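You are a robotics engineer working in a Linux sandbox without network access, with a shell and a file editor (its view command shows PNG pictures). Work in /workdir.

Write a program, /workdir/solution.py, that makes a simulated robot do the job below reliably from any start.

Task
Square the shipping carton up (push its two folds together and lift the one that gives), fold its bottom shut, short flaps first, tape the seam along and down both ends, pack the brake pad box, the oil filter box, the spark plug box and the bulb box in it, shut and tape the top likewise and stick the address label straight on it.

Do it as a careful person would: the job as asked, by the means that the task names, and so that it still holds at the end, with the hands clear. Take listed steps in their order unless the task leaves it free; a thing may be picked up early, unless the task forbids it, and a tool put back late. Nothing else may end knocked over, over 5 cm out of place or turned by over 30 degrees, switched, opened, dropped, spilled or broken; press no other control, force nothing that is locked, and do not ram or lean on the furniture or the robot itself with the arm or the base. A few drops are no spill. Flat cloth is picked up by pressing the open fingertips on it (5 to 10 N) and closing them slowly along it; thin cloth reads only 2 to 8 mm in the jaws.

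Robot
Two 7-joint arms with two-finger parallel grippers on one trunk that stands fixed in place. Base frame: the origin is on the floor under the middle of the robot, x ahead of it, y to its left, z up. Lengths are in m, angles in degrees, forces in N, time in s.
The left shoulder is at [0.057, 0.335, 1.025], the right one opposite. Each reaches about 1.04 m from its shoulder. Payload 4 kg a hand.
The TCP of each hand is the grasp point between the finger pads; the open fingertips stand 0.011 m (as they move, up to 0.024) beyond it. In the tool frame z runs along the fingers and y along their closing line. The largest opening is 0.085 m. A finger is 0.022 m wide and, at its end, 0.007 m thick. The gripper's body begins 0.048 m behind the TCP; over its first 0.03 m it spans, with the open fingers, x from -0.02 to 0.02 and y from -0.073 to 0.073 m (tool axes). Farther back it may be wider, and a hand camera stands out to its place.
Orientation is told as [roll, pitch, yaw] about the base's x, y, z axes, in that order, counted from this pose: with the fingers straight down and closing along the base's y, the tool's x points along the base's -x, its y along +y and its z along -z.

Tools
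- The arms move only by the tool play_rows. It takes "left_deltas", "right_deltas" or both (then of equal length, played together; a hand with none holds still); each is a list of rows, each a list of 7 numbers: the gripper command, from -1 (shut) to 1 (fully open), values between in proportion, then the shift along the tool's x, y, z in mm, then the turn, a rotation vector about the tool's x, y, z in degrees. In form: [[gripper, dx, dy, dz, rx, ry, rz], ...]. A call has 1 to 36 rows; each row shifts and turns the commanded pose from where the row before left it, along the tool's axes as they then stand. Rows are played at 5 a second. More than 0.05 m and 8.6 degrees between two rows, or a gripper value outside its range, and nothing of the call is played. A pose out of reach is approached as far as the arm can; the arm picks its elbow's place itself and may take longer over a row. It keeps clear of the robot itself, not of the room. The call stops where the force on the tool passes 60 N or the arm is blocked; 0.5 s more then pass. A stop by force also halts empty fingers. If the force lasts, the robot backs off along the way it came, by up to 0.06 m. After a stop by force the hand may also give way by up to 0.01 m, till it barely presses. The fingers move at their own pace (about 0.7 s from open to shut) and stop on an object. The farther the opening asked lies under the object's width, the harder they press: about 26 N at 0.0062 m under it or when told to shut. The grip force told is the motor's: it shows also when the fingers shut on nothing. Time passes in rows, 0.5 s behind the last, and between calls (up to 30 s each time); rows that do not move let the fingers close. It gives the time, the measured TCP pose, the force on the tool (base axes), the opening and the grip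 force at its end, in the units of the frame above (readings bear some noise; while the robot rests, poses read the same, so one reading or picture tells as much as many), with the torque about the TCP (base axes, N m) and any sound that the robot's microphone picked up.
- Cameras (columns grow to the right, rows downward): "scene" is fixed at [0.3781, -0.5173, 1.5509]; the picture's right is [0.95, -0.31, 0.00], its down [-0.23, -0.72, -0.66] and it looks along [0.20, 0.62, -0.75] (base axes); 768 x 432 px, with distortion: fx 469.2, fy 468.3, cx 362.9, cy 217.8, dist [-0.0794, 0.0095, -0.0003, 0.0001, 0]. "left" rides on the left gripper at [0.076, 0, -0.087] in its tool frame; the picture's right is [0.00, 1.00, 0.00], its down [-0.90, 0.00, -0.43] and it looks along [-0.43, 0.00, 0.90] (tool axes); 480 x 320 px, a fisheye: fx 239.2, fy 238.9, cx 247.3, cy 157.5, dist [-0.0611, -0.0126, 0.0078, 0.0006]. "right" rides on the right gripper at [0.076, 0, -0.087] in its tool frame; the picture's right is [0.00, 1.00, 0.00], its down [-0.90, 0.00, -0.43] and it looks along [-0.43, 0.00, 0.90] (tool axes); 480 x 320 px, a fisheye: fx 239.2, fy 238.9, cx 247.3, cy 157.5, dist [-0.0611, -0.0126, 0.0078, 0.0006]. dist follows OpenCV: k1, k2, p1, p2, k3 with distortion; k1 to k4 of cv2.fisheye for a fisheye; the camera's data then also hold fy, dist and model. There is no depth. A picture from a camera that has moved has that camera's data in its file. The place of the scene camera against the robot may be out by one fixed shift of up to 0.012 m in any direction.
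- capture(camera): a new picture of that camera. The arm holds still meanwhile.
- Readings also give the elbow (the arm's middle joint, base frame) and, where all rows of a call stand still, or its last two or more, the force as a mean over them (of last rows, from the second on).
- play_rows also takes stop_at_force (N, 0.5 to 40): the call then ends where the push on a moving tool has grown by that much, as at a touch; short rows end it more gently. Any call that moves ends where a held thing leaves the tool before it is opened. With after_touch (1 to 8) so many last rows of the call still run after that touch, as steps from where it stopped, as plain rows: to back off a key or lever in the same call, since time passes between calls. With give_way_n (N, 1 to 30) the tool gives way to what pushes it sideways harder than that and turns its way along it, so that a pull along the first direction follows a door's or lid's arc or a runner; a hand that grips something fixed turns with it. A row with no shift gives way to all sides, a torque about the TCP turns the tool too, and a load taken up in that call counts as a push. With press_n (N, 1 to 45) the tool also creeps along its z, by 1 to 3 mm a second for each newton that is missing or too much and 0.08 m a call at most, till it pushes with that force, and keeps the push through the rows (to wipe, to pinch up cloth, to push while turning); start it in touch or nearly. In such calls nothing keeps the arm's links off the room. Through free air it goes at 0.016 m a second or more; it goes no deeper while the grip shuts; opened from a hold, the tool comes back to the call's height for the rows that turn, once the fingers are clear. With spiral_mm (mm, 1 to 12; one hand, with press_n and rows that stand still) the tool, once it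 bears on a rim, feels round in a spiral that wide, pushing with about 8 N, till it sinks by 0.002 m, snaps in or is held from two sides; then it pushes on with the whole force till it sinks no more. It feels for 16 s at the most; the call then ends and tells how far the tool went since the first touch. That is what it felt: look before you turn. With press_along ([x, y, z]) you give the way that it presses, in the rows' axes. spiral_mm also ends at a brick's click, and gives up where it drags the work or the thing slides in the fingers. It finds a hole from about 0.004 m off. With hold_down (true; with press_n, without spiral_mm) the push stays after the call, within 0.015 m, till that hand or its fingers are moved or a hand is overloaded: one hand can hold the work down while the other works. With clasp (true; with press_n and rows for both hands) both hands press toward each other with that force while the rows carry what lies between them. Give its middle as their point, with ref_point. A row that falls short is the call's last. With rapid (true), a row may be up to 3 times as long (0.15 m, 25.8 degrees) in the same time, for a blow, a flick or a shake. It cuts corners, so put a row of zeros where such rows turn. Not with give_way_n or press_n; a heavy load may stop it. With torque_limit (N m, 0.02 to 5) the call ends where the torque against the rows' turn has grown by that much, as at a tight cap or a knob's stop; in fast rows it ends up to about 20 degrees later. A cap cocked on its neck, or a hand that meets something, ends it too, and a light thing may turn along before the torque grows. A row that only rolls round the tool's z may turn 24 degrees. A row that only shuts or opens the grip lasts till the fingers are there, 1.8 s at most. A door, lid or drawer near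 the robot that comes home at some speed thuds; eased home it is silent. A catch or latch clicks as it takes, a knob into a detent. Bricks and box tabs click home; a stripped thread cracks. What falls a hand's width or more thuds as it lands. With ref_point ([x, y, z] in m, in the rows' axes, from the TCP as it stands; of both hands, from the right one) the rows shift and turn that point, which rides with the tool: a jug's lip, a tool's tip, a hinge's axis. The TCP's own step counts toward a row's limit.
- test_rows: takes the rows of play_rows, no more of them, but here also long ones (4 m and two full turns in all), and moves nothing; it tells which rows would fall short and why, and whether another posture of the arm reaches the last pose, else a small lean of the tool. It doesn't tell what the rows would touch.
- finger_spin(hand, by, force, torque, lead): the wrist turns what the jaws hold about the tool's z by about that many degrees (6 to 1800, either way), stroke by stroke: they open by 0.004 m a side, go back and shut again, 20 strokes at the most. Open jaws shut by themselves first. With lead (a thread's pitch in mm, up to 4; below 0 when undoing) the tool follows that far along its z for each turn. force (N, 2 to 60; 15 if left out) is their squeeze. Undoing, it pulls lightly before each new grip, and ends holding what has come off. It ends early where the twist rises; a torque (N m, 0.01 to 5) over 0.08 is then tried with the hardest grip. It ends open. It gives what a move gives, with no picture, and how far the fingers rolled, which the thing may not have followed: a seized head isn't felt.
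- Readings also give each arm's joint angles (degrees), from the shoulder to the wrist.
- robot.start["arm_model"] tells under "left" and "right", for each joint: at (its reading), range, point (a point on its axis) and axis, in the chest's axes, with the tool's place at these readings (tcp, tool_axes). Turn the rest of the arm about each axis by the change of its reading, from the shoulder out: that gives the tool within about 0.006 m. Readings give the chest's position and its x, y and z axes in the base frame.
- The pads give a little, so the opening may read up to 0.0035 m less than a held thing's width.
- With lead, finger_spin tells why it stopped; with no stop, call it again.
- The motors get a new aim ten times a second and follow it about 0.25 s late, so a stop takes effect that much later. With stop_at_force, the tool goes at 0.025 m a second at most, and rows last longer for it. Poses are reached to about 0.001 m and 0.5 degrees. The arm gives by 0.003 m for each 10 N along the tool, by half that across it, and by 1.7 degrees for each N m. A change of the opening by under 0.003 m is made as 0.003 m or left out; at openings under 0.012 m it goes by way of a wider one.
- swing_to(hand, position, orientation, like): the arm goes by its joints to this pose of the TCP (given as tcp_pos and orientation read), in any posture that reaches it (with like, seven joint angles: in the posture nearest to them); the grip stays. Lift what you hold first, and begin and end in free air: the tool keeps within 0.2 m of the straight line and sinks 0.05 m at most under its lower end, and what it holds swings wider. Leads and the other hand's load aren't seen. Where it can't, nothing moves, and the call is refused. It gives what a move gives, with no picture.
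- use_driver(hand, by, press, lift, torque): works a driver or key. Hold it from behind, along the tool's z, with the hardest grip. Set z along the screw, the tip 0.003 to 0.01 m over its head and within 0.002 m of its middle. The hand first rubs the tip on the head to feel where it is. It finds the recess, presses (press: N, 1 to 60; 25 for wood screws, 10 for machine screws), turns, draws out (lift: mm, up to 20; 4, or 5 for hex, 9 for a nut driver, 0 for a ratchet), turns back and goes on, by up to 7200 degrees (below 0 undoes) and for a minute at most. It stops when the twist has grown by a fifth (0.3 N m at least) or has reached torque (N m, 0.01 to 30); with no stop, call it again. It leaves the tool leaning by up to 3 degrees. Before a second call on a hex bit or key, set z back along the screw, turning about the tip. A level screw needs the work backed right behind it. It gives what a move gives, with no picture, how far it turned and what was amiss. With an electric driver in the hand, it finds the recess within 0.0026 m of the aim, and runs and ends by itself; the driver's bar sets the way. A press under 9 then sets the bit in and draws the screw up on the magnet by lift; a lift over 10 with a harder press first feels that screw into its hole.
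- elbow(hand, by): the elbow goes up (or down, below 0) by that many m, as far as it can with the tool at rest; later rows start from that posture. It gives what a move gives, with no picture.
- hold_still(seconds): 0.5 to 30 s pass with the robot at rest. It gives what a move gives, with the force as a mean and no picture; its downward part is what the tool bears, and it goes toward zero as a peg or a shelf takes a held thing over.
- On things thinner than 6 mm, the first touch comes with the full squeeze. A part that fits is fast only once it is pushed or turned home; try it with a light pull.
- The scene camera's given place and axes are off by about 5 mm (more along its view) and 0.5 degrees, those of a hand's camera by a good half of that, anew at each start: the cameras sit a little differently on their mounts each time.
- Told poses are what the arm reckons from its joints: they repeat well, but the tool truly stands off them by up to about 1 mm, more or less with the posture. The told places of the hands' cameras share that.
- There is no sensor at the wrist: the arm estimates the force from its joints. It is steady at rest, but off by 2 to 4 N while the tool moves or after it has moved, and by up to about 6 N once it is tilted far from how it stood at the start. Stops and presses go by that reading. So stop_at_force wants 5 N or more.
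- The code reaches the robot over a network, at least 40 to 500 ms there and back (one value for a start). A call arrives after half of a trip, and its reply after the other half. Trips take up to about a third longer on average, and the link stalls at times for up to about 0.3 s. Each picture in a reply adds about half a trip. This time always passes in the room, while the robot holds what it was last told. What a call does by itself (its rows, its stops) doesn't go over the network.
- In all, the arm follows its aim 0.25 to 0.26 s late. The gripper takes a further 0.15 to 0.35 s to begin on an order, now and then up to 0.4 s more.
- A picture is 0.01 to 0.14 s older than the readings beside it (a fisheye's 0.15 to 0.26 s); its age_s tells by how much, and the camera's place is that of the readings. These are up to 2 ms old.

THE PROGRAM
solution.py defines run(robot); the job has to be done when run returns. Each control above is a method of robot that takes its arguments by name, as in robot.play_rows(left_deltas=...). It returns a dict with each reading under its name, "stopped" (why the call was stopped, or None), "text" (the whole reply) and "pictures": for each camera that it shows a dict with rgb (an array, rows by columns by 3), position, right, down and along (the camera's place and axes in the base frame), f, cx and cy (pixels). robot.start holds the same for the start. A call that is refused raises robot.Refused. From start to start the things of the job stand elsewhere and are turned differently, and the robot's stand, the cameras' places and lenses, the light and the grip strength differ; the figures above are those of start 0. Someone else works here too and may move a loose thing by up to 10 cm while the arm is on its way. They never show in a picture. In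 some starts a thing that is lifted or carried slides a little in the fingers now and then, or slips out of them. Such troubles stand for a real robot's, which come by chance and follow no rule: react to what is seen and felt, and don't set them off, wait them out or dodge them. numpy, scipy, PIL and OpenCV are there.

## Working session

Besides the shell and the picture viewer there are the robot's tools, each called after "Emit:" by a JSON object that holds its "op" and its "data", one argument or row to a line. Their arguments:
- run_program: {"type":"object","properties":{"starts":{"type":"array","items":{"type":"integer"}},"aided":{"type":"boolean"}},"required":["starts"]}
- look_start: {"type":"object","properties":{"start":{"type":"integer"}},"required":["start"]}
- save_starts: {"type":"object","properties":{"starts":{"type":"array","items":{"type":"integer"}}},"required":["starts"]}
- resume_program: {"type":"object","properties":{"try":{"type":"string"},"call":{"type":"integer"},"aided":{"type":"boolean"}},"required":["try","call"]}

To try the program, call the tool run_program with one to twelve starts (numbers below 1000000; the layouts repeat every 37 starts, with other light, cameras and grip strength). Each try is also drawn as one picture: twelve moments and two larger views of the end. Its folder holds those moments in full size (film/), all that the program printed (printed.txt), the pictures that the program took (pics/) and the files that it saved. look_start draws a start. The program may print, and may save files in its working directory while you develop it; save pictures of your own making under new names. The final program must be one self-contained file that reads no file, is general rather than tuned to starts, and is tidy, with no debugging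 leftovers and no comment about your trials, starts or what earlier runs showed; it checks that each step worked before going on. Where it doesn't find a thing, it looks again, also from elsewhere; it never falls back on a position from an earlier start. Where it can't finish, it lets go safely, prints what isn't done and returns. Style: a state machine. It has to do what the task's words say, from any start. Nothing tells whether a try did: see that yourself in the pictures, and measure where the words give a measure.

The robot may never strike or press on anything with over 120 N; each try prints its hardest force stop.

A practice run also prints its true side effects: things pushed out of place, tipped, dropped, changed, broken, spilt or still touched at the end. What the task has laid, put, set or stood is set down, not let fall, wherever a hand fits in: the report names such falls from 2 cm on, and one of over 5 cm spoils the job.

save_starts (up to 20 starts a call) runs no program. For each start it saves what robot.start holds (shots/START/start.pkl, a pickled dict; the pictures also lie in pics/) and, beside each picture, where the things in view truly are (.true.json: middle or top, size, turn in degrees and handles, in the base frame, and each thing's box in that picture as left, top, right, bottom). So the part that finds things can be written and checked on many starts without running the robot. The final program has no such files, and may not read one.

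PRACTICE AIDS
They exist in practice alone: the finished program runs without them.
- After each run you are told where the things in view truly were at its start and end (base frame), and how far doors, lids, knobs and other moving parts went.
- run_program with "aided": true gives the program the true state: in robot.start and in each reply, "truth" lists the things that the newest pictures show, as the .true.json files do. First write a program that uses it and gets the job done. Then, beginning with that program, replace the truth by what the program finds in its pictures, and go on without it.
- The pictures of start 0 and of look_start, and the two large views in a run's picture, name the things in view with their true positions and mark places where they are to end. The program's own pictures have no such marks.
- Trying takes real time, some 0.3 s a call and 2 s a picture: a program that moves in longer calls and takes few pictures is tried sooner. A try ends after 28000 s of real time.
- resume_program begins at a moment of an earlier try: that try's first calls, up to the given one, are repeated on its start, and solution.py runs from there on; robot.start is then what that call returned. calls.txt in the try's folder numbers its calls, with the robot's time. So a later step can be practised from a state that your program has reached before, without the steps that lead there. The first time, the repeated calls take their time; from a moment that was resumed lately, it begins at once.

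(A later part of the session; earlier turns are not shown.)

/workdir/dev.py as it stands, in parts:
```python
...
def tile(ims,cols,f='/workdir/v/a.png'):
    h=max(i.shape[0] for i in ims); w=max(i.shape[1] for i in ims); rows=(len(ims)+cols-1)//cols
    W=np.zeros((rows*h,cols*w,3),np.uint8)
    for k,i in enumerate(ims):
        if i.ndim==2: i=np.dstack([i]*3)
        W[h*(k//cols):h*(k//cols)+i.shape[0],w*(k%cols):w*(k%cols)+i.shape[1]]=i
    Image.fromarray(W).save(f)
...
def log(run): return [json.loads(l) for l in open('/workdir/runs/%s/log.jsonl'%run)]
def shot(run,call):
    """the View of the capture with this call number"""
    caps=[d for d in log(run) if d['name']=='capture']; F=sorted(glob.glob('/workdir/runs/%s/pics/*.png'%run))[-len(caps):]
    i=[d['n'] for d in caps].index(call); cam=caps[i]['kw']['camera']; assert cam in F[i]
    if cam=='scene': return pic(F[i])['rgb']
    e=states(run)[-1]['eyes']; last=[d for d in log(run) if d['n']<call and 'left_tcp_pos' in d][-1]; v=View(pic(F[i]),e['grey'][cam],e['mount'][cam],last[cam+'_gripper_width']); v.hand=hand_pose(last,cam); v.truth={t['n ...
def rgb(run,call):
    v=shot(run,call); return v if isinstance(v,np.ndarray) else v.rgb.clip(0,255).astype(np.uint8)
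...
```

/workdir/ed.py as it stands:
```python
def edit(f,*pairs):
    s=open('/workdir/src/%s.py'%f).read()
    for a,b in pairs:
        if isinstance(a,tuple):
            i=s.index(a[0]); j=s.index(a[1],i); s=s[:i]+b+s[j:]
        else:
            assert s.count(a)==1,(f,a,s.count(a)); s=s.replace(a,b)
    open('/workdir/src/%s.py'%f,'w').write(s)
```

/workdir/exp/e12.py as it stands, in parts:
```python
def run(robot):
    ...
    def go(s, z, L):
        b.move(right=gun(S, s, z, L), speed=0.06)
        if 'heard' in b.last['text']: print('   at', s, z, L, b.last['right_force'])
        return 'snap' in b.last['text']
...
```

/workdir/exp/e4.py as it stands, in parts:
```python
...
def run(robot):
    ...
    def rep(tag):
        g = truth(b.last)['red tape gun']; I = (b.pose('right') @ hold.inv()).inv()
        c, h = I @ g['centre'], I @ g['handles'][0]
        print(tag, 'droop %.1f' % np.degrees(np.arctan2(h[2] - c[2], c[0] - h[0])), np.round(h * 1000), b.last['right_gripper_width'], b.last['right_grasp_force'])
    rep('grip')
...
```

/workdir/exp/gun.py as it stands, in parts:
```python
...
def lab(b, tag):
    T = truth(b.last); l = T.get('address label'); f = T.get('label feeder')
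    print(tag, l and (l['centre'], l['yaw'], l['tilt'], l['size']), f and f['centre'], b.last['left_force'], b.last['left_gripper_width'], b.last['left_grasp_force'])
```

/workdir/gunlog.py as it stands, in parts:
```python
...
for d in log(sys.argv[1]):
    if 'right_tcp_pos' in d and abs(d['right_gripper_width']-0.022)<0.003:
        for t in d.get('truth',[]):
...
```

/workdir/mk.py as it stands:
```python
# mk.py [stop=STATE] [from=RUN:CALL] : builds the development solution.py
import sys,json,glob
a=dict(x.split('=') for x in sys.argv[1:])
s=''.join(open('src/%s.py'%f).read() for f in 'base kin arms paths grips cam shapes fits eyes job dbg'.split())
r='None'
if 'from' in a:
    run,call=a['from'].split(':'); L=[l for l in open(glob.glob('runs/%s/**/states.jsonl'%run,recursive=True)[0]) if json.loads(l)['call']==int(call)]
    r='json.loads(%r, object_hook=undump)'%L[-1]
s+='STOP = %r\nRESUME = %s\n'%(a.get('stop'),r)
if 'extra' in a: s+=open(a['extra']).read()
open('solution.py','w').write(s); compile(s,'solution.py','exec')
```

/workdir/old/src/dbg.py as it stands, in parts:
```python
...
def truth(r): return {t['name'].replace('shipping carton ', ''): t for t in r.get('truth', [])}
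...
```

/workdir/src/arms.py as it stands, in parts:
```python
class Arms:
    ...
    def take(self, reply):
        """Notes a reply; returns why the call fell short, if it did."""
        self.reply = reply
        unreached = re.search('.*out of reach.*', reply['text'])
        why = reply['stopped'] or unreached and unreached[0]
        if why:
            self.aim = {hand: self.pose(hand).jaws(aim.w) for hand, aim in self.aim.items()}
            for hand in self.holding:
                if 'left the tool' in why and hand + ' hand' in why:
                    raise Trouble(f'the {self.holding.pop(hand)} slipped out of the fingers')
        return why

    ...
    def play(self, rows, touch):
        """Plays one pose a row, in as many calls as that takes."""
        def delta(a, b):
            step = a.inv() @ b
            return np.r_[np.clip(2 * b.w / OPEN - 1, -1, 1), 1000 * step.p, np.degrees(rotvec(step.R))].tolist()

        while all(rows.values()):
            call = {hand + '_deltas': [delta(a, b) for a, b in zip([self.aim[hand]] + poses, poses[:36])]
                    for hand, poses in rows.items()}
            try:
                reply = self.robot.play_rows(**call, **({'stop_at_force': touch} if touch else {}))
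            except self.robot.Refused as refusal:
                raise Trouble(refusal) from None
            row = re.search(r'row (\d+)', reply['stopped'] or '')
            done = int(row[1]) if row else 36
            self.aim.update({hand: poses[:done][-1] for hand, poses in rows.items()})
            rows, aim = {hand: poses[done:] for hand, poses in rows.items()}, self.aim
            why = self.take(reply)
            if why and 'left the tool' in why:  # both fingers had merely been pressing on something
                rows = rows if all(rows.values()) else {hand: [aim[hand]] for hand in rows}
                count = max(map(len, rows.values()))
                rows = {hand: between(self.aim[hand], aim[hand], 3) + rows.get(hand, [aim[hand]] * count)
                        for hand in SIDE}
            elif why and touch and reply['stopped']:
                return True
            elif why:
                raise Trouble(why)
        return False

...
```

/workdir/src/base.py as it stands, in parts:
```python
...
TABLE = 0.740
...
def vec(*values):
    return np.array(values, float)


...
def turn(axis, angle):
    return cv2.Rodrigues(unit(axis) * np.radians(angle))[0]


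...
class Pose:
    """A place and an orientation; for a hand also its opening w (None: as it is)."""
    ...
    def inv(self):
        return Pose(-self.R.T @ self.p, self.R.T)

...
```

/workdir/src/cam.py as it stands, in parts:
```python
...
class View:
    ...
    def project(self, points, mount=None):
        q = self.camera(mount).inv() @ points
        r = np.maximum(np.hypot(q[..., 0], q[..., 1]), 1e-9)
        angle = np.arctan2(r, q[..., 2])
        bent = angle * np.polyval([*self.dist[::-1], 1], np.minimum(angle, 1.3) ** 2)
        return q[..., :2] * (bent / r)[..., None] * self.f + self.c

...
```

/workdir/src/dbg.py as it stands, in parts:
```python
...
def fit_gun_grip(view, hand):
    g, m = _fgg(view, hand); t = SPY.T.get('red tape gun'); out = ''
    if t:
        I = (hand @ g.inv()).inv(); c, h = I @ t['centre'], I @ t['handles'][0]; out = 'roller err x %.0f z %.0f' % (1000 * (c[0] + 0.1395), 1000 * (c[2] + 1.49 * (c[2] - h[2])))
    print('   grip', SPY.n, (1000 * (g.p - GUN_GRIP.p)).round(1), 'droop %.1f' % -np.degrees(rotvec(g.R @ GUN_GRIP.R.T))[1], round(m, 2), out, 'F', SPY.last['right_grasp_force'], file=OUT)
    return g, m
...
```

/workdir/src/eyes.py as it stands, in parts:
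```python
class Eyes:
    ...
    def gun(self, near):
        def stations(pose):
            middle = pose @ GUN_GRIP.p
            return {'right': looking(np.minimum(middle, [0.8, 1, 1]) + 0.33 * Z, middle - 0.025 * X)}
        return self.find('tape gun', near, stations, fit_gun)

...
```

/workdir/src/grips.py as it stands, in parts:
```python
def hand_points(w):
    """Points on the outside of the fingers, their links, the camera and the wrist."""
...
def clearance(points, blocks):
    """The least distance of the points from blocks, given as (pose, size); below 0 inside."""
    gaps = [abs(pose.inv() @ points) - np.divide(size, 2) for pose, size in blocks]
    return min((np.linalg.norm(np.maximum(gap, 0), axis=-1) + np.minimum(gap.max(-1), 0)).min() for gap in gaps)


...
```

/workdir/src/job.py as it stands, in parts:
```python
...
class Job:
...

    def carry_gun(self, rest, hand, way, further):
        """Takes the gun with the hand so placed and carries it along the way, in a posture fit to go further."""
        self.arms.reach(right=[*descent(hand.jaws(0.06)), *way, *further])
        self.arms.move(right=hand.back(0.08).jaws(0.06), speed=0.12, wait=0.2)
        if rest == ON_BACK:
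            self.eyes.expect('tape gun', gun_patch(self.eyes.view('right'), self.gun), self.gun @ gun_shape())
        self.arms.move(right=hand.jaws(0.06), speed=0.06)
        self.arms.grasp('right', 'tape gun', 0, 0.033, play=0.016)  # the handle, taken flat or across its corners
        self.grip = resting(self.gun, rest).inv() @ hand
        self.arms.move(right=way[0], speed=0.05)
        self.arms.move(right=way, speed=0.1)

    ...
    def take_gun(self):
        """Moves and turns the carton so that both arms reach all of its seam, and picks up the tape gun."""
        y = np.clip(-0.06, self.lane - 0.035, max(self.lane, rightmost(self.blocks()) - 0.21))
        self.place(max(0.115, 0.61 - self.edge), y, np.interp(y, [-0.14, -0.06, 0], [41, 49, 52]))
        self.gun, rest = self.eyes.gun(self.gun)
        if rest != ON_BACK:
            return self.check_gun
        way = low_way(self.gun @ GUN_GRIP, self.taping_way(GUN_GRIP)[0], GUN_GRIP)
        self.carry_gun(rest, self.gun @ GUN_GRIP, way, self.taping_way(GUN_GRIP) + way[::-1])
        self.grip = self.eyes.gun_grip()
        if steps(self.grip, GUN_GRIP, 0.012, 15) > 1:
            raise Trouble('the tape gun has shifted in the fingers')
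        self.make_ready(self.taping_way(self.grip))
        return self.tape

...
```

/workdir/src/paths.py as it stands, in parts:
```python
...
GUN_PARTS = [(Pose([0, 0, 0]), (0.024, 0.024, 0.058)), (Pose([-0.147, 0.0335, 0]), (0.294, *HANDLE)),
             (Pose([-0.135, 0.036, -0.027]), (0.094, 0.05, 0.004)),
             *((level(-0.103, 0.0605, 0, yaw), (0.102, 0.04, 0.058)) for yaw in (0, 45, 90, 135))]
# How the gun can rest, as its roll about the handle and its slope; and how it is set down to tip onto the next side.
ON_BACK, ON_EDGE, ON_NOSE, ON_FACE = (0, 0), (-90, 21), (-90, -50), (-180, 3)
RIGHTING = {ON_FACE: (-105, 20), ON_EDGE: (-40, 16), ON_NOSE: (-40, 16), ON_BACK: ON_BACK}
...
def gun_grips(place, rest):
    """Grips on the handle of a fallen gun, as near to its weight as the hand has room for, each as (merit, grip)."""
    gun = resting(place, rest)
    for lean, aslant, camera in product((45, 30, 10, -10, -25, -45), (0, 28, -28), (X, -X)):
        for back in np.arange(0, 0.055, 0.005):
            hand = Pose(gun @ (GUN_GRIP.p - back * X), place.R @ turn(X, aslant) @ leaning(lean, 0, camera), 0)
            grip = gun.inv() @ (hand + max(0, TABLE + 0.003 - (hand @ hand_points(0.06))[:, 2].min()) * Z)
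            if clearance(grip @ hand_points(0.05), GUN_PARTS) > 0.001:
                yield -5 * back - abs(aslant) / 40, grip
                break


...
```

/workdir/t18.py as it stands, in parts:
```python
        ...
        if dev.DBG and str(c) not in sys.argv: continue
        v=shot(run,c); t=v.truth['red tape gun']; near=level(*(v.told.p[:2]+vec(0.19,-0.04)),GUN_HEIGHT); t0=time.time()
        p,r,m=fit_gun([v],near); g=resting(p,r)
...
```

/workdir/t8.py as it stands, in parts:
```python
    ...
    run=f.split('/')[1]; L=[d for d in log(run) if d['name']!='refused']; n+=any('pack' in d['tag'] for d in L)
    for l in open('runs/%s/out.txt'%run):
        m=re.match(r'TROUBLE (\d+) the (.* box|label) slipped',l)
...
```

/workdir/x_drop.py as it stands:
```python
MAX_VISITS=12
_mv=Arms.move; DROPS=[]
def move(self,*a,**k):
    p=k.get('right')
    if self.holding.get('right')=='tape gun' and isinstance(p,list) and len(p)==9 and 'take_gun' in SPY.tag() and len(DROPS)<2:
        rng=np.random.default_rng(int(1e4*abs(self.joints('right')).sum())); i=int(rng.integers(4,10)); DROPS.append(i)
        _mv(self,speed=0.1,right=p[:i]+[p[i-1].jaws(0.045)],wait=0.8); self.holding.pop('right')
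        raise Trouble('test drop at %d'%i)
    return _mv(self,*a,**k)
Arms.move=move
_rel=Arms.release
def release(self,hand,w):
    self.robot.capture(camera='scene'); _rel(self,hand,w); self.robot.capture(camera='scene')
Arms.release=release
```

```bash
cd /workdir && cat > gl3.py <<'E'
from dev import *
for s in sys.argv[2:]:
    run='%s_start%s'%(sys.argv[1],s); print('==',s); ev=[]
    for l in open('runs/%s/out.txt'%run):
        if l.startswith('TROUBLE'): ev.append((int(l.split()[1]),'T '+' '.join(l.split(' [(')[0].split()[2:])))
        m=re.match(r'   see (\d+) tape gun \[.*, (.*)\] \[(.*)\] (.*) \|',l)
        if m: ev.append((int(m[1]),'see %.0f %s m%s'%(float(m[2]),'/'.join(m[3].replace('.','').split()),m[4])))
    T={}
    for d in log(run):
        for t in d.get('truth',[]):
            if 'gun' in t['name'] and d['name']=='capture': T[d['n']]='%s y%d t%d hz%.3f'%(t['centre'],t['yaw'],t['tilt'],t['handles'][0][2])
        if 'check_gun' in d['tag'] and ('carry_gun' in d['tag'] or 'lay_gun' in d['tag']):
            if d.get('right_grasp_force',0)>4: ev.append((d['n'],'w%.0f z%.3f Fz%.0f'%(1000*d['right_gripper_width'],d['right_tcp_pos'][2],d['right_force'][2])))
            elif d['name']=='capture' and d['kw']['camera']=='scene': ev.append((d['n'],'pic'))
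    ev.sort(key=lambda e:e[0]); out=''
    for i,(n,e) in enumerate(ev):
        if e[:3]=='see' and i+1<len(ev) and ev[i+1][1][:3]=='see': continue
        if e[:3]=='see' and n not in T: break
        out+=(' | '+e if e[0]=='w' else '\n%d %s %s'%(n,e,T.get(n,'') if e[0]!='T' else ''))
    print('\n'.join(out.split('\n')[1:int(os.environ.get('N',26))]))
E
sed -i '1s/^/import os\n/' gl3.py; python3 gl3.py 071 13 17 32 36
```

```text
== 13
95 see 6 0/0 m0.91 [0.741, -0.439, 0.769] y5 t0 hz0.769
103 T test drop at 8 
111 see 137 -90/21 m0.59 [0.811, -0.292, 0.789] y137 t90 hz0.772 | w42 z0.781 Fz3 | w40 z0.818 Fz-4 | w34 z0.827 Fz3
120 pic [0.663, -0.438, 0.789] y12 t90 hz0.772
122 pic [0.663, -0.438, 0.789] y12 t90 hz0.772
127 see 11 -90/21 m0.77 [0.663, -0.438, 0.789] y12 t90 hz0.772 | w46 z0.790 Fz2 | w46 z0.829 Fz-3 | w46 z0.832 Fz-3
135 pic [0.716, -0.482, 0.778] y-14 t12 hz0.788
137 pic [0.715, -0.481, 0.777] y-15 t11 hz0.786
142 see -12 0/0 m0.91 [0.708, -0.492, 0.769] y-12 t0 hz0.769 | w22 z0.770 Fz-0 | w22 z0.810 Fz-4 | w22 z0.810 Fz-5
151 pic [0.75, -0.435, 0.769] y9 t0 hz0.769
153 pic [0.75, -0.435, 0.769] y9 t0 hz0.769
182 see 9 0/0 m0.9 [0.75, -0.435, 0.769] y9 t0 hz0.769
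190 T test drop at 6 
196 see -61 -180/3 m0.77 [0.871, -0.135, 0.768] y-59 t175 hz0.762 | w54 z0.778 Fz0
201 T the fingers missed the tape gun 
206 see -66 -180/3 m0.8 [0.873, -0.132, 0.768] y-65 t176 hz0.762 | w54 z0.779 Fz0
211 T the fingers missed the tape gun 
216 see -71 -180/3 m0.8 [0.876, -0.131, 0.768] y-70 t176 hz0.763 | w54 z0.780 Fz5
221 T the fingers missed the tape gun 
226 see -77 -180/3 m0.83 [0.878, -0.13, 0.768] y-76 t177 hz0.764 | w54 z0.780 Fz2
231 T the fingers missed the tape gun 
236 see -81 -180/3 m0.87 [0.881, -0.13, 0.769] y-80 t178 hz0.767 | w54 z0.781 Fz2
241 T the fingers missed the tape gun 
246 see -86 -180/3 m0.88 [0.884, -0.13, 0.769] y-85 t178 hz0.767 | w54 z0.782 Fz3
251 T the fingers missed the tape gun 
== 17
83 see 13 0/0 m0.9 [0.711, -0.257, 0.769] y13 t0 hz0.769
91 T test drop at 5 
105 see -10 -90/-50 m0.29 [0.722, -0.138, 0.815] y-13 t90 hz0.865
105 T the tape gun is not to be seen 
== 32
92 see 9 0/0 m0.89 [0.73, -0.393, 0.769] y9 t0 hz0.769
100 T test drop at 6 
106 see -56 -90/21 m0.74 [0.795, -0.212, 0.789] y-56 t90 hz0.772 | w46 z0.794 Fz6 | w39 z0.830 Fz-1 | w39 z0.831 Fz-1
114 pic [0.664, -0.419, 0.789] y-22 t90 hz0.772
116 pic [0.664, -0.419, 0.789] y-22 t90 hz0.772
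121 see -21 -90/21 m0.77 [0.664, -0.422, 0.789] y-21 t90 hz0.772 | w46 z0.790 Fz0
126 T the tape gun slipped out of the fingers  | w35 z0.825 Fz1
== 36
83 see 24 0/0 m0.89 [0.673, -0.356, 0.769] y24 t0 hz0.769
91 T test drop at 7 
97 see -107 -90/21 m0.65 [0.802, -0.217, 0.789] y-107 t90 hz0.772 | w1 z0.807 Fz27
103 T the fingers missed the tape gun 
109 see -112 -90/21 m0.59 [0.809, -0.224, 0.789] y-112 t90 hz0.772 | w40 z0.796 Fz15 | w38 z0.820 Fz-2 | w38 z0.820 Fz1
117 pic [0.625, -0.455, 0.789] y-48 t90 hz0.772
119 pic [0.625, -0.455, 0.789] y-48 t90 hz0.772
124 see -48 -90/21 m0.63 [0.625, -0.455, 0.789] y-48 t90 hz0.772 | w46 z0.789 Fz-2
129 T the tape gun slipped out of the fingers  | w34 z0.821 Fz-1
```

```bash
cd /workdir && cat > t.py <<'E'
from dev import *
for r in ('053_start11:125','059_start16:477','059_start16:535','062_start27:98','064_start29:327','067_start39:100','067_start39:375','067_start50:150','068_start40:335','071_start32:126','071_start36:129'):
    run,c=r.split(':'); L=log(run); i=[d['n'] for d in L].index(int(c))
    print(r,[(round(d['right_gripper_width']*1000,1),d['right_grasp_force']) for d in L[i:i+2] if 'right_grasp_force' in d])
for f in sorted(glob.glob('runs/06[5-8]*/out.txt')):
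    for l in open(f):
        if 'box slipped' in l:
            L=log(f.split('/')[1]); i=[d['n'] for d in L].index(int(l.split()[1])); print(f,[(round(d['left_gripper_width']*1000,1),d['left_grasp_force']) for d in L[i-1:i+2] if 'right_grasp_force' in d])
ims=[]
for run,c in (('069_start17',185),('071_start13',246)):
    v=shot(run,c); t=v.truth['red tape gun']; R=turn(Z,t['yaw'])@turn(X,180); g=Pose(t['handles'][0]-R@vec(-0.2345,0.0335,0),R)
    P=np.stack(np.meshgrid(np.arange(-0.32,0.03,0.0005),np.arange(0.13,-0.03,-0.0005),-0.03),-1)[:,:,0]
    px=v.project(g@P).astype(np.float32); im=cv2.remap(v.rgb.clip(0,255).astype(np.uint8),px[...,0],px[...,1],cv2.INTER_LINEAR)
    for x in np.arange(-0.3,0.02,0.02): u=int(round((x+0.32)/0.0005)); im[::4,u]=(0,0,255); cv2.putText(im,'%d'%round(x*100),(u-12,12),0,0.4,(0,0,0))
    for y in np.arange(-0.02,0.12,0.02): u=int(round((0.13-y)/0.0005)); im[u,::4]=(0,0,255); cv2.putText(im,'%d'%round(y*100),(0,u),0,0.4,(0,0,0))
    ims.append(im)
tile(ims,2)
E
python3 t.py
```

```text
053_start11:125 [(0.0, 19.9), (0.0, 19.8)]
059_start16:477 [(0.0, 23.9), (0.0, 24.5)]
059_start16:535 [(0.0, 25.4), (0.0, 25.2)]
062_start27:98 [(0.0, 17.0), (0.0, 17.3)]
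064_start29:327 [(0.0, 20.0), (0.0, 20.2)]
067_start39:100 [(0.0, 24.9), (0.0, 24.8)]
067_start39:375 [(0.0, 21.9), (0.0, 21.4)]
067_start50:150 [(0.0, 33.7), (0.0, 33.4)]
068_start40:335 [(0.0, 20.5), (0.0, 20.6)]
071_start32:126 [(34.7, 18.4), (33.9, 36.7)]
071_start36:129 [(34.5, 19.4), (34.5, 23.5)]
runs/066_start27/out.txt [(25.5, 9.6), (22.8, 0.1), (22.8, 0.0)]
runs/068_start47/out.txt [(25.5, 8.5), (22.4, 0.0), (22.4, 0.0)]
runs/068_start50/out.txt [(25.6, 10.1), (22.8, 0.1), (22.8, 0.1)]
runs/068_start50/out.txt [(25.6, 10.6), (22.3, 0.0), (22.3, 0.1)]
```

View /workdir/v/a.png

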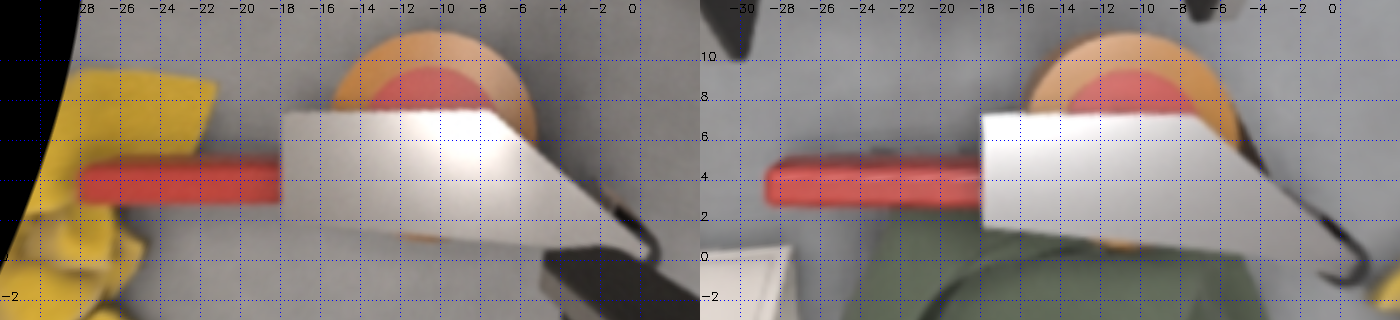

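```bash
cd /workdir && cat > e1.py <<'E'
from ed import *
edit('paths',("(Pose([-0.135, 0.036, -0.027]), (0.094, 0.05, 0.004))","(Pose([-0.125, 0.044, -0.027]), (0.11, 0.06, 0.004))"),
("            if clearance(grip @ hand_points(0.05), GUN_PARTS) > 0.001:\n","""            if (clearance(grip @ hand_points(0.06), GUN_PARTS) > 0.001
                    and all(clearance(grip @ hand_points(w), GUN_PARTS[2:]) > 0.005 for w in (0.025, 0.04, 0.06))):
"""),("np.arange(0, 0.055, 0.005)","np.arange(0, 0.065, 0.005)"))
edit('arms',("""                if 'left the tool' in why and hand + ' hand' in why:
""","""                empty = reply[hand + '_gripper_width'] < 0.012 or reply[hand + '_grasp_force'] < 4
                if 'left the tool' in why and hand + ' hand' in why and empty:
"""),("# both fingers had merely been pressing on something","# a thing has merely shifted under the fingers"))
E
python3 e1.py; for s in 1 3; do timeout 560 python3 t19.py $s 14 > d$s.txt 2>&1 & done; wait; cat d1.txt d3.txt | sed 's/(-90, 21)/E/g; s/(-90, -50)/N/g; s/(-180, 3)/F/g; s/(0, 0)/B/g' | tr -d "'" | cut -c1-150; python3 mk.py stop=tape extra=x_drop.py
```

```text
17 [ 0.86 -0.23] 162 N [b20>-10B, b10>13B] carton 0.044  table 0.002 5s 
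32 [ 0.88 -0.26] 118 E [b25>41E, b20>-10B, b15>8B] carton 0.044  table 0.002 12s 
32 [ 0.71 -0.27] 14 B [b15>8B] carton -0.007 :327/carry_gun:142 table 0.004 3s 
4 [ 0.79 -0.23] -132 E [b50>-95E, b20>-10B, b15>21B] carton 0.044  table 0.002 12s 
0 [ 0.84 -0.08] -79 B [b5>-33B, b10>-3B] carton 0.012  table 0.004 11s 
3 [ 0.69 -0.21] 15 N [b40>0N, b30>-10B, b10>-22B] carton -0.004 :327/carry_gun:146 table 0.001 10s 
10 [ 0.72 -0.25] 4 N [b30>-4N, b25>-9B, b10>-3B] carton 0.012  table 0.004 9s 
18 [ 0.76 -0.13] -81 E [b15>-38E, b20>-9B, b10>-8B] carton -0.065 :327/carry_gun:146 table 0.002 12s 
17 [ 0.75 -0.13] 32 B [b5>13B] carton 0.013  table 0.004 3s 
15 [ 0.74 -0.34] 48 N [b20>-9B, b15>2B] carton 0.045  table 0.004 8s 
3 [ 0.67 -0.32] 16 E [b20>-9B, b10>-22B] carton 0.039  table 0.002 5s 
5 [ 0.84 -0.18] -154 E [b50>-67E, b20>-9B, b10>0B] carton 0.045  table 0.002 10s 
28 [ 0.72 -0.4 ] 122 F [b19>-10E, b20>-10B, b10>-13B] carton 0.045  table 0.002 10s 
21 [ 0.65 -0.28] 0 B [b15>-17B] carton 0.021  table 0.004 3s 
30 [ 0.79 -0.2 ] -95 F [b19>-43F, b10>-10E, b20>-10B, b10>-2B] carton -0.005 :327/carry_gun:146 table 0.000 13s 
12 [ 0.7  -0.25] -8 E [b15>-10B, b10>-4B] carton 0.019  table 0.001 5s 
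16 [ 0.7  -0.27] 6 E [b25>-10B, b10>-20B] carton -0.015 :327/carry_gun:142 table 0.004 5s 
27 [ 0.87 -0.26] 170 B [b5>-81B, b10>-10B] carton 0.041  table 0.003 12s 
0 [ 0.78 -0.42] 47 B [b15>-3B] carton 0.045  table 0.003 4s 
7 [ 0.79 -0.2 ] -38 N [b30>-21N, b30>-9B, b10>25B] carton 0.024  table 0.001 10s 
31 [ 0.77 -0.22] 41 E [b20>-9B, b10>0B] carton 0.038  table 0.002 4s 
6 [ 0.77 -0.36] 24 B [b15>0B] carton 0.045  table 0.003 4s 
21 [ 0.72 -0.31] 74 B [b10>-17B] carton 0.045  table 0.004 3s 
5 [ 0.73 -0.25] 61 N [b30>18N, b25>-9B, b10>0B] carton 0.010  table 0.004 11s 
25 [ 0.79 -0.27] 87 B [b15>0B] carton 0.045  table 0.004 5s 
3 [ 0.82 -0.07] -54 E [b15>-27E, b20>-10B, b10>-22B] carton -0.034 :327/carry_gun:150 table 0.002 12s 
11 [ 0.87 -0.36] 152 N [b20>-10B, b10>11B] carton 0.045  table 0.002 6s 
1 [ 0.72 -0.32] 88 B [b10>-18B] carton 0.042  table 0.004 3s 
```

```bash
cd /workdir && cat > e1.py <<'E'
from ed import *
edit('paths',("(Pose([-0.125, 0.044, -0.027]), (0.11, 0.06, 0.004))","(Pose([-0.126, 0.044, -0.0285]), (0.112, 0.06, 0.001))"),
("    for lean, aslant, camera in","    closing = np.concatenate([hand_points(w) for w in (0.025, 0.037, 0.049, 0.06)])\n    for lean, aslant, camera in"),
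(("            grip = gun.inv() @ (hand","                yield -5"),"""            grip = gun.inv() @ (hand + max(0, TABLE + 0.006 - (hand @ closing)[:, 2].min()) * Z)
            if clearance(grip @ hand_points(0.06), GUN_PARTS) > 0 and clearance(grip @ closing, GUN_PARTS[2:]) > 0.004:
"""))
E
python3 e1.py; for s in 1 3; do timeout 560 python3 t19.py $s 9 > d$s.txt 2>&1 & done; wait; cat d1.txt d3.txt | sed 's/(-90, 21)/E/g; s/(-90, -50)/N/g; s/(-180, 3)/F/g; s/(0, 0)/B/g' | tr -d "'" | cut -c1-150; python3 mk.py stop=tape extra=x_drop.py
```

```text
17 [ 0.86 -0.23] 162 N [b20>-10B, b-0>13B] carton 0.044  table 0.002 5s 
32 [ 0.88 -0.26] 118 E [b30>-9B, b-0>8B] carton 0.044  table 0.006 6s 
32 [ 0.71 -0.27] 14 B [b-0>8B] carton -0.006 :327/carry_gun:142 table 0.006 3s 
4 [ 0.79 -0.23] -132 E [b50>-95E, b20>-10B, b-0>21B] carton 0.044  table 0.002 11s 
0 [ 0.84 -0.08] -79 B [b-0>-33B, b-0>-3B] carton 0.012  table 0.006 10s 
3 [ 0.69 -0.21] 15 N [b40>0N, b30>-10B, b0>-22B] carton -0.004 :327/carry_gun:146 table 0.001 10s 
10 [ 0.72 -0.25] 4 N [b30>-4N, b25>-9B, b-0>-3B] carton 0.012  table 0.004 9s 
18 [ 0.76 -0.13] -81 E [b15>-38E, b20>-9B, b-0>-8B] carton -0.041 :327/carry_gun:146 table 0.002 13s 
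17 [ 0.75 -0.13] 32 B [b-0>13B] carton 0.013  table 0.007 2s 
30 [ 0.79 -0.2 ] -95 F [b29>-43F, b20>-9E, b20>-10B, b-0>-2B] carton 0.019  table 0.002 13s 
12 [ 0.7  -0.25] -8 E [b15>-10B, b-0>-4B] carton 0.019  table 0.001 5s 
16 [ 0.7  -0.27] 6 E [b25>-10B, b-0>-20B] carton -0.015 :327/carry_gun:142 table 0.004 5s 
27 [ 0.87 -0.26] 170 B [b-0>-81B, b-0>-10B] carton 0.037  table 0.006 11s 
0 [ 0.78 -0.42] 47 B [b0>-3B] carton 0.045  table 0.006 3s 
7 [ 0.79 -0.2 ] -38 N [b30>-21N, b30>-9B, b-0>25B] carton 0.024  table 0.001 8s 
31 [ 0.77 -0.22] 41 E [b20>-9B, b-0>0B] carton 0.038  table 0.002 5s 
6 [ 0.77 -0.36] 24 B [b-0>0B] carton 0.045  table 0.006 3s 
21 [ 0.72 -0.31] 74 B [b0>-17B] carton 0.045  table 0.006 3s 
```

Emit:
{"op": "run_program", "data": {
  "starts": [13,32,36,27],
  "aided": true
}}

```text
start 13: the program ran to its end; ended at 567 s after 283 calls; force stops 0; side effects: pk gun is still touched; picture: runs/072_start13/film.png
truly, at the start (base frame, m): brake pad box middle [0.539, 0.234, 0.755], turned -45.0 degrees; shipping carton inside top [0.602, 0.035, 0.818], turned -94.0 degrees; oil filter box middle [0.569, 0.355, 0.764], turned -72.0 degrees; spark plug box middle [0.646, 0.238, 0.753], turned -91.0 degrees; bulb box middle [0.655, 0.356, 0.759], turned -89.0 degrees; address label middle [0.819, 0.282, 0.815], turned -73.0 degrees; shipping carton back bottom flap middle [0.548, -0.112, 0.751], turned to 0.0 degrees (shut 90.0, open 0.0); shipping carton front bottom flap middle [0.558, 0.038, 0.742], turned to 0.0 degrees (shut 90.0, open 0.0); shipping carton right bottom flap middle [0.55, -0.147, 0.744], turned to -0.0 degrees (shut 90.0, open 0.0); shipping carton left bottom flap middle [0.564, 0.073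, 0.748], turned to 0.0 degrees (shut 90.0, open 0.0); door middle [0.051, 0.522, 0.999], turned to 0.0 degrees (shut 0.0, open 100.0)
truly, at the end (base frame, m): shipping carton middle [0.56, -0.118, 0.864], turned -41.0 degrees; brake pad box middle [0.539, 0.234, 0.755], turned -45.0 degrees; shipping carton inside top [0.61, -0.06, 0.906], turned -41.0 degrees; oil filter box middle [0.569, 0.355, 0.764], turned -72.0 degrees; spark plug box middle [0.646, 0.238, 0.753], turned -91.0 degrees; bulb box middle [0.655, 0.356, 0.759], turned -89.0 degrees; address label middle [0.819, 0.282, 0.815], turned -73.0 degrees; red tape gun middle [0.791, -0.219, 1.004], turned -139.0 degrees; shipping carton right bottom flap middle [0.665, -0.108, 0.91], turned to 86.9 degrees (shut 90.0, open 0.0); shipping carton right wall middle [0.695, -0.133, 0.864], turned to 89.9 degrees (shut 90.0, open 0.0); shipping carton back bottom flap middle [0.641, -0.024, 0.937], turned to 49.8 degrees (shut 90.0, open 0.0); shipping carton left bottom flap middle [0.554, -0.012, 0.91], turned to 86.9 degrees (shut 90.0, open 0.0); shipping carton front bottom flap middle [0.578, -0.096, 0.937], turned to 49.5 degrees (shut 90.0, open 0.0); shipping carton left wall middle [0.525, 0.013, 0.864], turned to 89.9 degrees (shut 90.0, open 0.0); shipping carton right top flap middle [0.694, -0.133, 0.782], turned to 1.4 degrees (shut 90.0, open 0.0); shipping carton back wall middle [0.66, -0.002, 0.864], turned to 90.1 degrees (shut 90.0, open 0.0)
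truly, parts that move: shipping carton back bottom flap turns from 90 (shut) to 0 (open) degrees: 0 at the start, 0 to 90.3 on the way, 49.8 at the end; shipping carton front bottom flap turns from 90 (shut) to 0 (open) degrees: 0 at the start, 0 to 90.3 on the way, 49.5 at the end; shipping carton right bottom flap turns from 90 (shut) to 0 (open) degrees: -0 at the start, -0 to 94.1 on the way, 86.9 at the end; shipping carton left bottom flap turns from 90 (shut) to 0 (open) degrees: 0 at the start, 0 to 104.2 on the way, 86.9 at the end; door turns from 0 (shut) to 100 (open) degrees: 0 at the start, 0 to 0 on the way, 0 at the end; shipping carton left wall turns from 90 (shut) to 0 (open) degrees: 2 at the start, 2 to 133.1 on the way, 89.9 at the end; shipping carton left top flap turns from 90 (shut) to 0 (open) degrees: 0 at the start, 0 to 0 on the way, 0 at the end; shipping carton front top flap turns from 90 (shut) to 0 (open) degrees: 0 at the start, -1 to 1.6 on the way, 0.4 at the end
take_gun: test drop at 8
take_gun: test drop at 8

start 32: the program ran to its end; ended at 505 s after 223 calls; force stops 2, the hardest at 81 N; side effects: none; picture: runs/072_start32/film.png
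truly, at the start (base frame, m): brake pad box middle [0.64, 0.22, 0.755], turned 91.0 degrees; shipping carton inside top [0.649, 0.027, 0.818], turned -100.0 degrees; oil filter box middle [0.615, 0.332, 0.764], turned -112.0 degrees; spark plug box middle [0.722, 0.204, 0.753], turned -71.0 degrees; bulb box middle [0.719, 0.377, 0.759], turned -81.0 degrees; address label middle [0.861, 0.202, 0.815], turned -108.0 degrees; shipping carton back bottom flap middle [0.58, -0.113, 0.751], turned to 0.0 degrees (shut 90.0, open 0.0); door middle [0.101, 0.522, 0.999], turned to 0.0 degrees (shut 0.0, open 100.0); shipping carton right bottom flap middle [0.577, -0.148, 0.744], turned to -0.0 degrees (shut 90.0, open 0.0); shipping carton left bottom flap middle [0.616, 0.069, 0.748], turned to 0.0 degrees (shut 90.0, open 0.0)
truly, at the end (base frame, m): shipping carton middle [0.641, -0.106, 0.124], turned 147.0 degrees; brake pad box middle [0.64, 0.22, 0.755], turned 91.0 degrees; shipping carton inside top [0.599, -0.17, 0.166], turned 147.0 degrees; oil filter box middle [0.615, 0.332, 0.764], turned -112.0 degrees; spark plug box middle [0.722, 0.204, 0.753], turned -71.0 degrees; bulb box middle [0.719, 0.377, 0.759], turned -81.0 degrees; address label middle [0.861, 0.202, 0.815], turned -108.0 degrees; red tape gun middle [0.687, -0.447, 0.769], turned -10.0 degrees
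truly, parts that move: shipping carton back bottom flap turns from 90 (shut) to 0 (open) degrees: 0 at the start, 0 to 90.3 on the way, 50.2 at the end; door turns from 0 (shut) to 100 (open) degrees: 0 at the start, 0 to 0 on the way, 0 at the end; shipping carton right bottom flap turns from 90 (shut) to 0 (open) degrees: -0 at the start, -0 to 91.4 on the way, 86.9 at the end; shipping carton left bottom flap turns from 90 (shut) to 0 (open) degrees: 0 at the start, 0 to 104.2 on the way, 86.9 at the end; shipping carton right top flap turns from 90 (shut) to 0 (open) degrees: -0 at the start, -0.1 to -0 on the way, -0.1 at the end; shipping carton back top flap turns from 90 (shut) to 0 (open) degrees: 0 at the start, 0 to 2.4 on the way, 0.7 at the end; shipping carton right wall turns from 90 (shut) to 0 (open) degrees: 2 at the start, 2 to 132.7 on the way, 89.9 at the end; shipping carton back wall turns from 90 (shut) to 0 (open) degrees: 178 at the start, 47.3 to 178 on the way, 90.1 at the end
take_gun: test drop at 4
take_gun: test drop at 6
check_gun: right hand out of reach, approached as far as the arm can: row 1 (row 1: the arm would meet the other arm; short by 0.022 m and 7.0 degrees)
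check_gun: the work is out of the right arm's reach
check_gun: the work is out of the right arm's reach
check_gun: the work is out of the right arm's reach
check_gun: the work is out of the right arm's reach
check_gun: the work is out of the right arm's reach
check_gun: stopped in row 7 (right hand): the force on the tool passed its limit at 81 N (the readings are from after the stop); the commanded pose is now the measured one
check_gun: stopped in row 7 (right hand): the force on the tool passed its limit at 76 N (the readings are from after the stop); the commanded pose is now the measured one
Not done: the job from the step "check gun" on.

start 36: the program ran to its end; ended at 444 s after 225 calls; force stops 0; side effects: pk gun is still touched; picture: runs/072_start36/film.png
truly, at the start (base frame, m): shipping carton middle [0.573, 0.015, 0.742], turned -94.0 degrees; brake pad box middle [0.486, 0.195, 0.755], turned -101.0 degrees; shipping carton inside top [0.531, 0.018, 0.818], turned -94.0 degrees; oil filter box middle [0.536, 0.306, 0.764], turned -102.0 degrees; spark plug box middle [0.582, 0.203, 0.753], turned -176.0 degrees; bulb box middle [0.617, 0.34, 0.759], turned -80.0 degrees; address label middle [0.742, 0.281, 0.815], turned -100.0 degrees; shipping carton back bottom flap middle [0.476, -0.128, 0.751], turned to 0.0 degrees (shut 90.0, open 0.0); shipping carton front bottom flap middle [0.487, 0.022, 0.742], turned to 0.0 degrees (shut 90.0, open 0.0); shipping carton left bottom flap middle [0.493, 0.056, 0.748], turned to 0.0 degrees (shut 90.0, open 0.0); shipping carton right bottom flap middle [0.478, -0.163, 0.744], turned to -0.0 degrees (shut 90.0, open 0.0); shipping carton back wall middle [0.562, -0.134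, 0.751], turned to 178.0 degrees (shut 90.0, open 0.0); shipping carton left wall middle [0.576, 0.05, 0.748], turned to 2.0 degrees (shut 90.0, open 0.0); shipping carton right wall middle [0.56, -0.169, 0.744], turned to 2.0 degrees (shut 90.0, open 0.0); shipping carton back top flap middle [0.648, -0.14, 0.751], turned to 0.0 degrees (shut 90.0, open 0.0); shipping carton front top flap middle [0.659, 0.009, 0.742], turned to 0.0 degrees (shut 90.0, open 0.0)
truly, at the end (base frame, m): shipping carton middle [0.56, -0.121, 0.864], turned -42.0 degrees; brake pad box middle [0.486, 0.195, 0.755], turned -101.0 degrees; oil filter box middle [0.536, 0.306, 0.764], turned -102.0 degrees; spark plug box middle [0.582, 0.203, 0.753], turned -176.0 degrees; bulb box middle [0.617, 0.34, 0.759], turned -80.0 degrees; address label middle [0.742, 0.281, 0.815], turned -100.0 degrees; red tape gun middle [0.791, -0.226, 0.931], turned -83.0 degrees; shipping carton right wall middle [0.695, -0.138, 0.864], turned to 89.9 degrees (shut 90.0, open 0.0); shipping carton right bottom flap middle [0.666, -0.113, 0.91], turned to 86.9 degrees (shut 90.0, open 0.0); shipping carton right top flap middle [0.694, -0.138, 0.782], turned to 1.5 degrees (shut 90.0, open 0.0); shipping carton front bottom flap middle [0.58, -0.099, 0.937], turned to 49.5 degrees (shut 90.0, open 0.0); shipping carton back bottom flap middle [0.644, -0.028, 0.937], turned to 49.7 degrees (shut 90.0, open 0.0); shipping carton left bottom flap middle [0.557, -0.014, 0.91], turned to 86.9 degrees (shut 90.0, open 0.0); shipping carton back wall middle [0.663, -0.007, 0.864], turned to 90.1 degrees (shut 90.0, open 0.0); green work shorts middle [0.951, -0.115, 0.77], its own corners (two of the hem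, then the upper outer ends) [[0.902, -0.106, 0.741], [0.906, -0.218, 0.741], [1.024, -0.239, 0.744], [1.048, -0.098, 0.743]], the middle of its top edge [0.974, -0.196, 0.741], 19% lying open; shipping carton left wall middle [0.529, 0.011, 0.864], turned to 89.9 degrees (shut 90.0, open 0.0)
truly, parts that move: shipping carton back bottom flap turns from 90 (shut) to 0 (open) degrees: 0 at the start, 0 to 90.3 on the way, 49.7 at the end; shipping carton front bottom flap turns from 90 (shut) to 0 (open) degrees: 0 at the start, 0 to 90.3 on the way, 49.5 at the end; shipping carton left bottom flap turns from 90 (shut) to 0 (open) degrees: 0 at the start, 0 to 104.3 on the way, 86.9 at the end; shipping carton right bottom flap turns from 90 (shut) to 0 (open) degrees: -0 at the start, -0 to 95.8 on the way, 86.9 at the end; shipping carton back wall turns from 90 (shut) to 0 (open) degrees: 178 at the start, 46.5 to 178 on the way, 90.1 at the end; shipping carton left wall turns from 90 (shut) to 0 (open) degrees: 2 at the start, 2 to 133.5 on the way, 89.9 at the end; shipping carton right wall turns from 90 (shut) to 0 (open) degrees: 2 at the start, 2 to 133.5 on the way, 89.9 at the end; shipping carton back top flap turns from 90 (shut) to 0 (open) degrees: 0 at the start, -0.1 to 1.4 on the way, 0.7 at the end
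take_gun: test drop at 4
take_gun: test drop at 8

start 27: the program ran to its end; ended at 575 s after 249 calls; force stops 0; side effects: pk gun is still touched; picture: runs/072_start27/film.png
truly, at the start (base frame, m): shipping carton middle [0.615, 0.01, 0.742], turned -90.0 degrees; brake pad box middle [0.503, 0.173, 0.755], turned -166.0 degrees; shipping carton inside top [0.572, 0.01, 0.818], turned -90.0 degrees; oil filter box middle [0.507, 0.302, 0.764], turned -110.0 degrees; spark plug box middle [0.626, 0.233, 0.753], turned -80.0 degrees; bulb box middle [0.611, 0.362, 0.759], turned -93.0 degrees; address label middle [0.753, 0.24, 0.815], turned -104.0 degrees; shipping carton back bottom flap middle [0.528, -0.14, 0.751], turned to 0.0 degrees (shut 90.0, open 0.0); shipping carton front bottom flap middle [0.528, 0.01, 0.742], turned to 0.0 degrees (shut 90.0, open 0.0); shipping carton right bottom flap middle [0.532, -0.175, 0.744], turned to -0.0 degrees (shut 90.0, open 0.0); shipping carton left bottom flap middle [0.532, 0.045, 0.748], turned to 0.0 degrees (shut 90.0, open 0.0); shipping carton back wall middle [0.614, -0.14, 0.751], turned to 178.0 degrees (shut 90.0, open 0.0); shipping carton right wall middle [0.614, -0.175, 0.744], turned to 2.0 degrees (shut 90.0, open 0.0); shipping carton left wall middle [0.615, 0.045, 0.748], turned to 2.0 degrees (shut 90.0, open 0.0); label feeder middle [0.756, 0.239, 0.777], turned -104.0 degrees; shipping carton back top flap middle [0.701, -0.14, 0.751], turned to 0.0 degrees (shut 90.0, open 0.0)
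truly, at the end (base frame, m): shipping carton middle [0.558, -0.132, 0.864], turned -42.0 degrees; brake pad box middle [0.503, 0.173, 0.755], turned -166.0 degrees; shipping carton inside top [0.609, -0.074, 0.906], turned -42.0 degrees; oil filter box middle [0.507, 0.302, 0.764], turned -110.0 degrees; spark plug box middle [0.626, 0.233, 0.753], turned -80.0 degrees; bulb box middle [0.611, 0.362, 0.759], turned -93.0 degrees; address label middle [0.753, 0.24, 0.815], turned -104.0 degrees; red tape gun middle [0.788, -0.235, 1.005], turned -142.0 degrees; shipping carton right bottom flap middle [0.664, -0.123, 0.91], turned to 86.9 degrees (shut 90.0, open 0.0); shipping carton right wall middle [0.693, -0.149, 0.864], turned to 89.9 degrees (shut 90.0, open 0.0); shipping carton back bottom flap middle [0.641, -0.039, 0.937], turned to 49.7 degrees (shut 90.0, open 0.0); shipping carton left bottom flap middle [0.554, -0.025, 0.91], turned to 86.9 degrees (shut 90.0, open 0.0); shipping carton front bottom flap middle [0.577, -0.11, 0.937], turned to 49.4 degrees (shut 90.0, open 0.0); shipping carton left wall middle [0.526, 0.0, 0.864], turned to 89.9 degrees (shut 90.0, open 0.0); shipping carton right top flap middle [0.692, -0.148, 0.782], turned to 0.8 degrees (shut 90.0, open 0.0); shipping carton back wall middle [0.66, -0.017, 0.864], turned to 90.1 degrees (shut 90.0, open 0.0)
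truly, parts that move: shipping carton back bottom flap turns from 90 (shut) to 0 (open) degrees: 0 at the start, 0 to 90.3 on the way, 49.7 at the end; shipping carton front bottom flap turns from 90 (shut) to 0 (open) degrees: 0 at the start, 0 to 90.2 on the way, 49.4 at the end; shipping carton right bottom flap turns from 90 (shut) to 0 (open) degrees: -0 at the start, -0 to 91.1 on the way, 86.9 at the end; shipping carton left bottom flap turns from 90 (shut) to 0 (open) degrees: 0 at the start, 0 to 103.8 on the way, 86.9 at the end; shipping carton back wall turns from 90 (shut) to 0 (open) degrees: 178 at the start, 47.1 to 178 on the way, 90.1 at the end; shipping carton right wall turns from 90 (shut) to 0 (open) degrees: 2 at the start, 2 to 132.9 on the way, 89.9 at the end; shipping carton left wall turns from 90 (shut) to 0 (open) degrees: 2 at the start, 2 to 132.9 on the way, 89.9 at the end; shipping carton back top flap turns from 90 (shut) to 0 (open) degrees: 0 at the start, 0 to 2.4 on the way, 1.5 at the end
take_gun: test drop at 5
take_gun: test drop at 6
```

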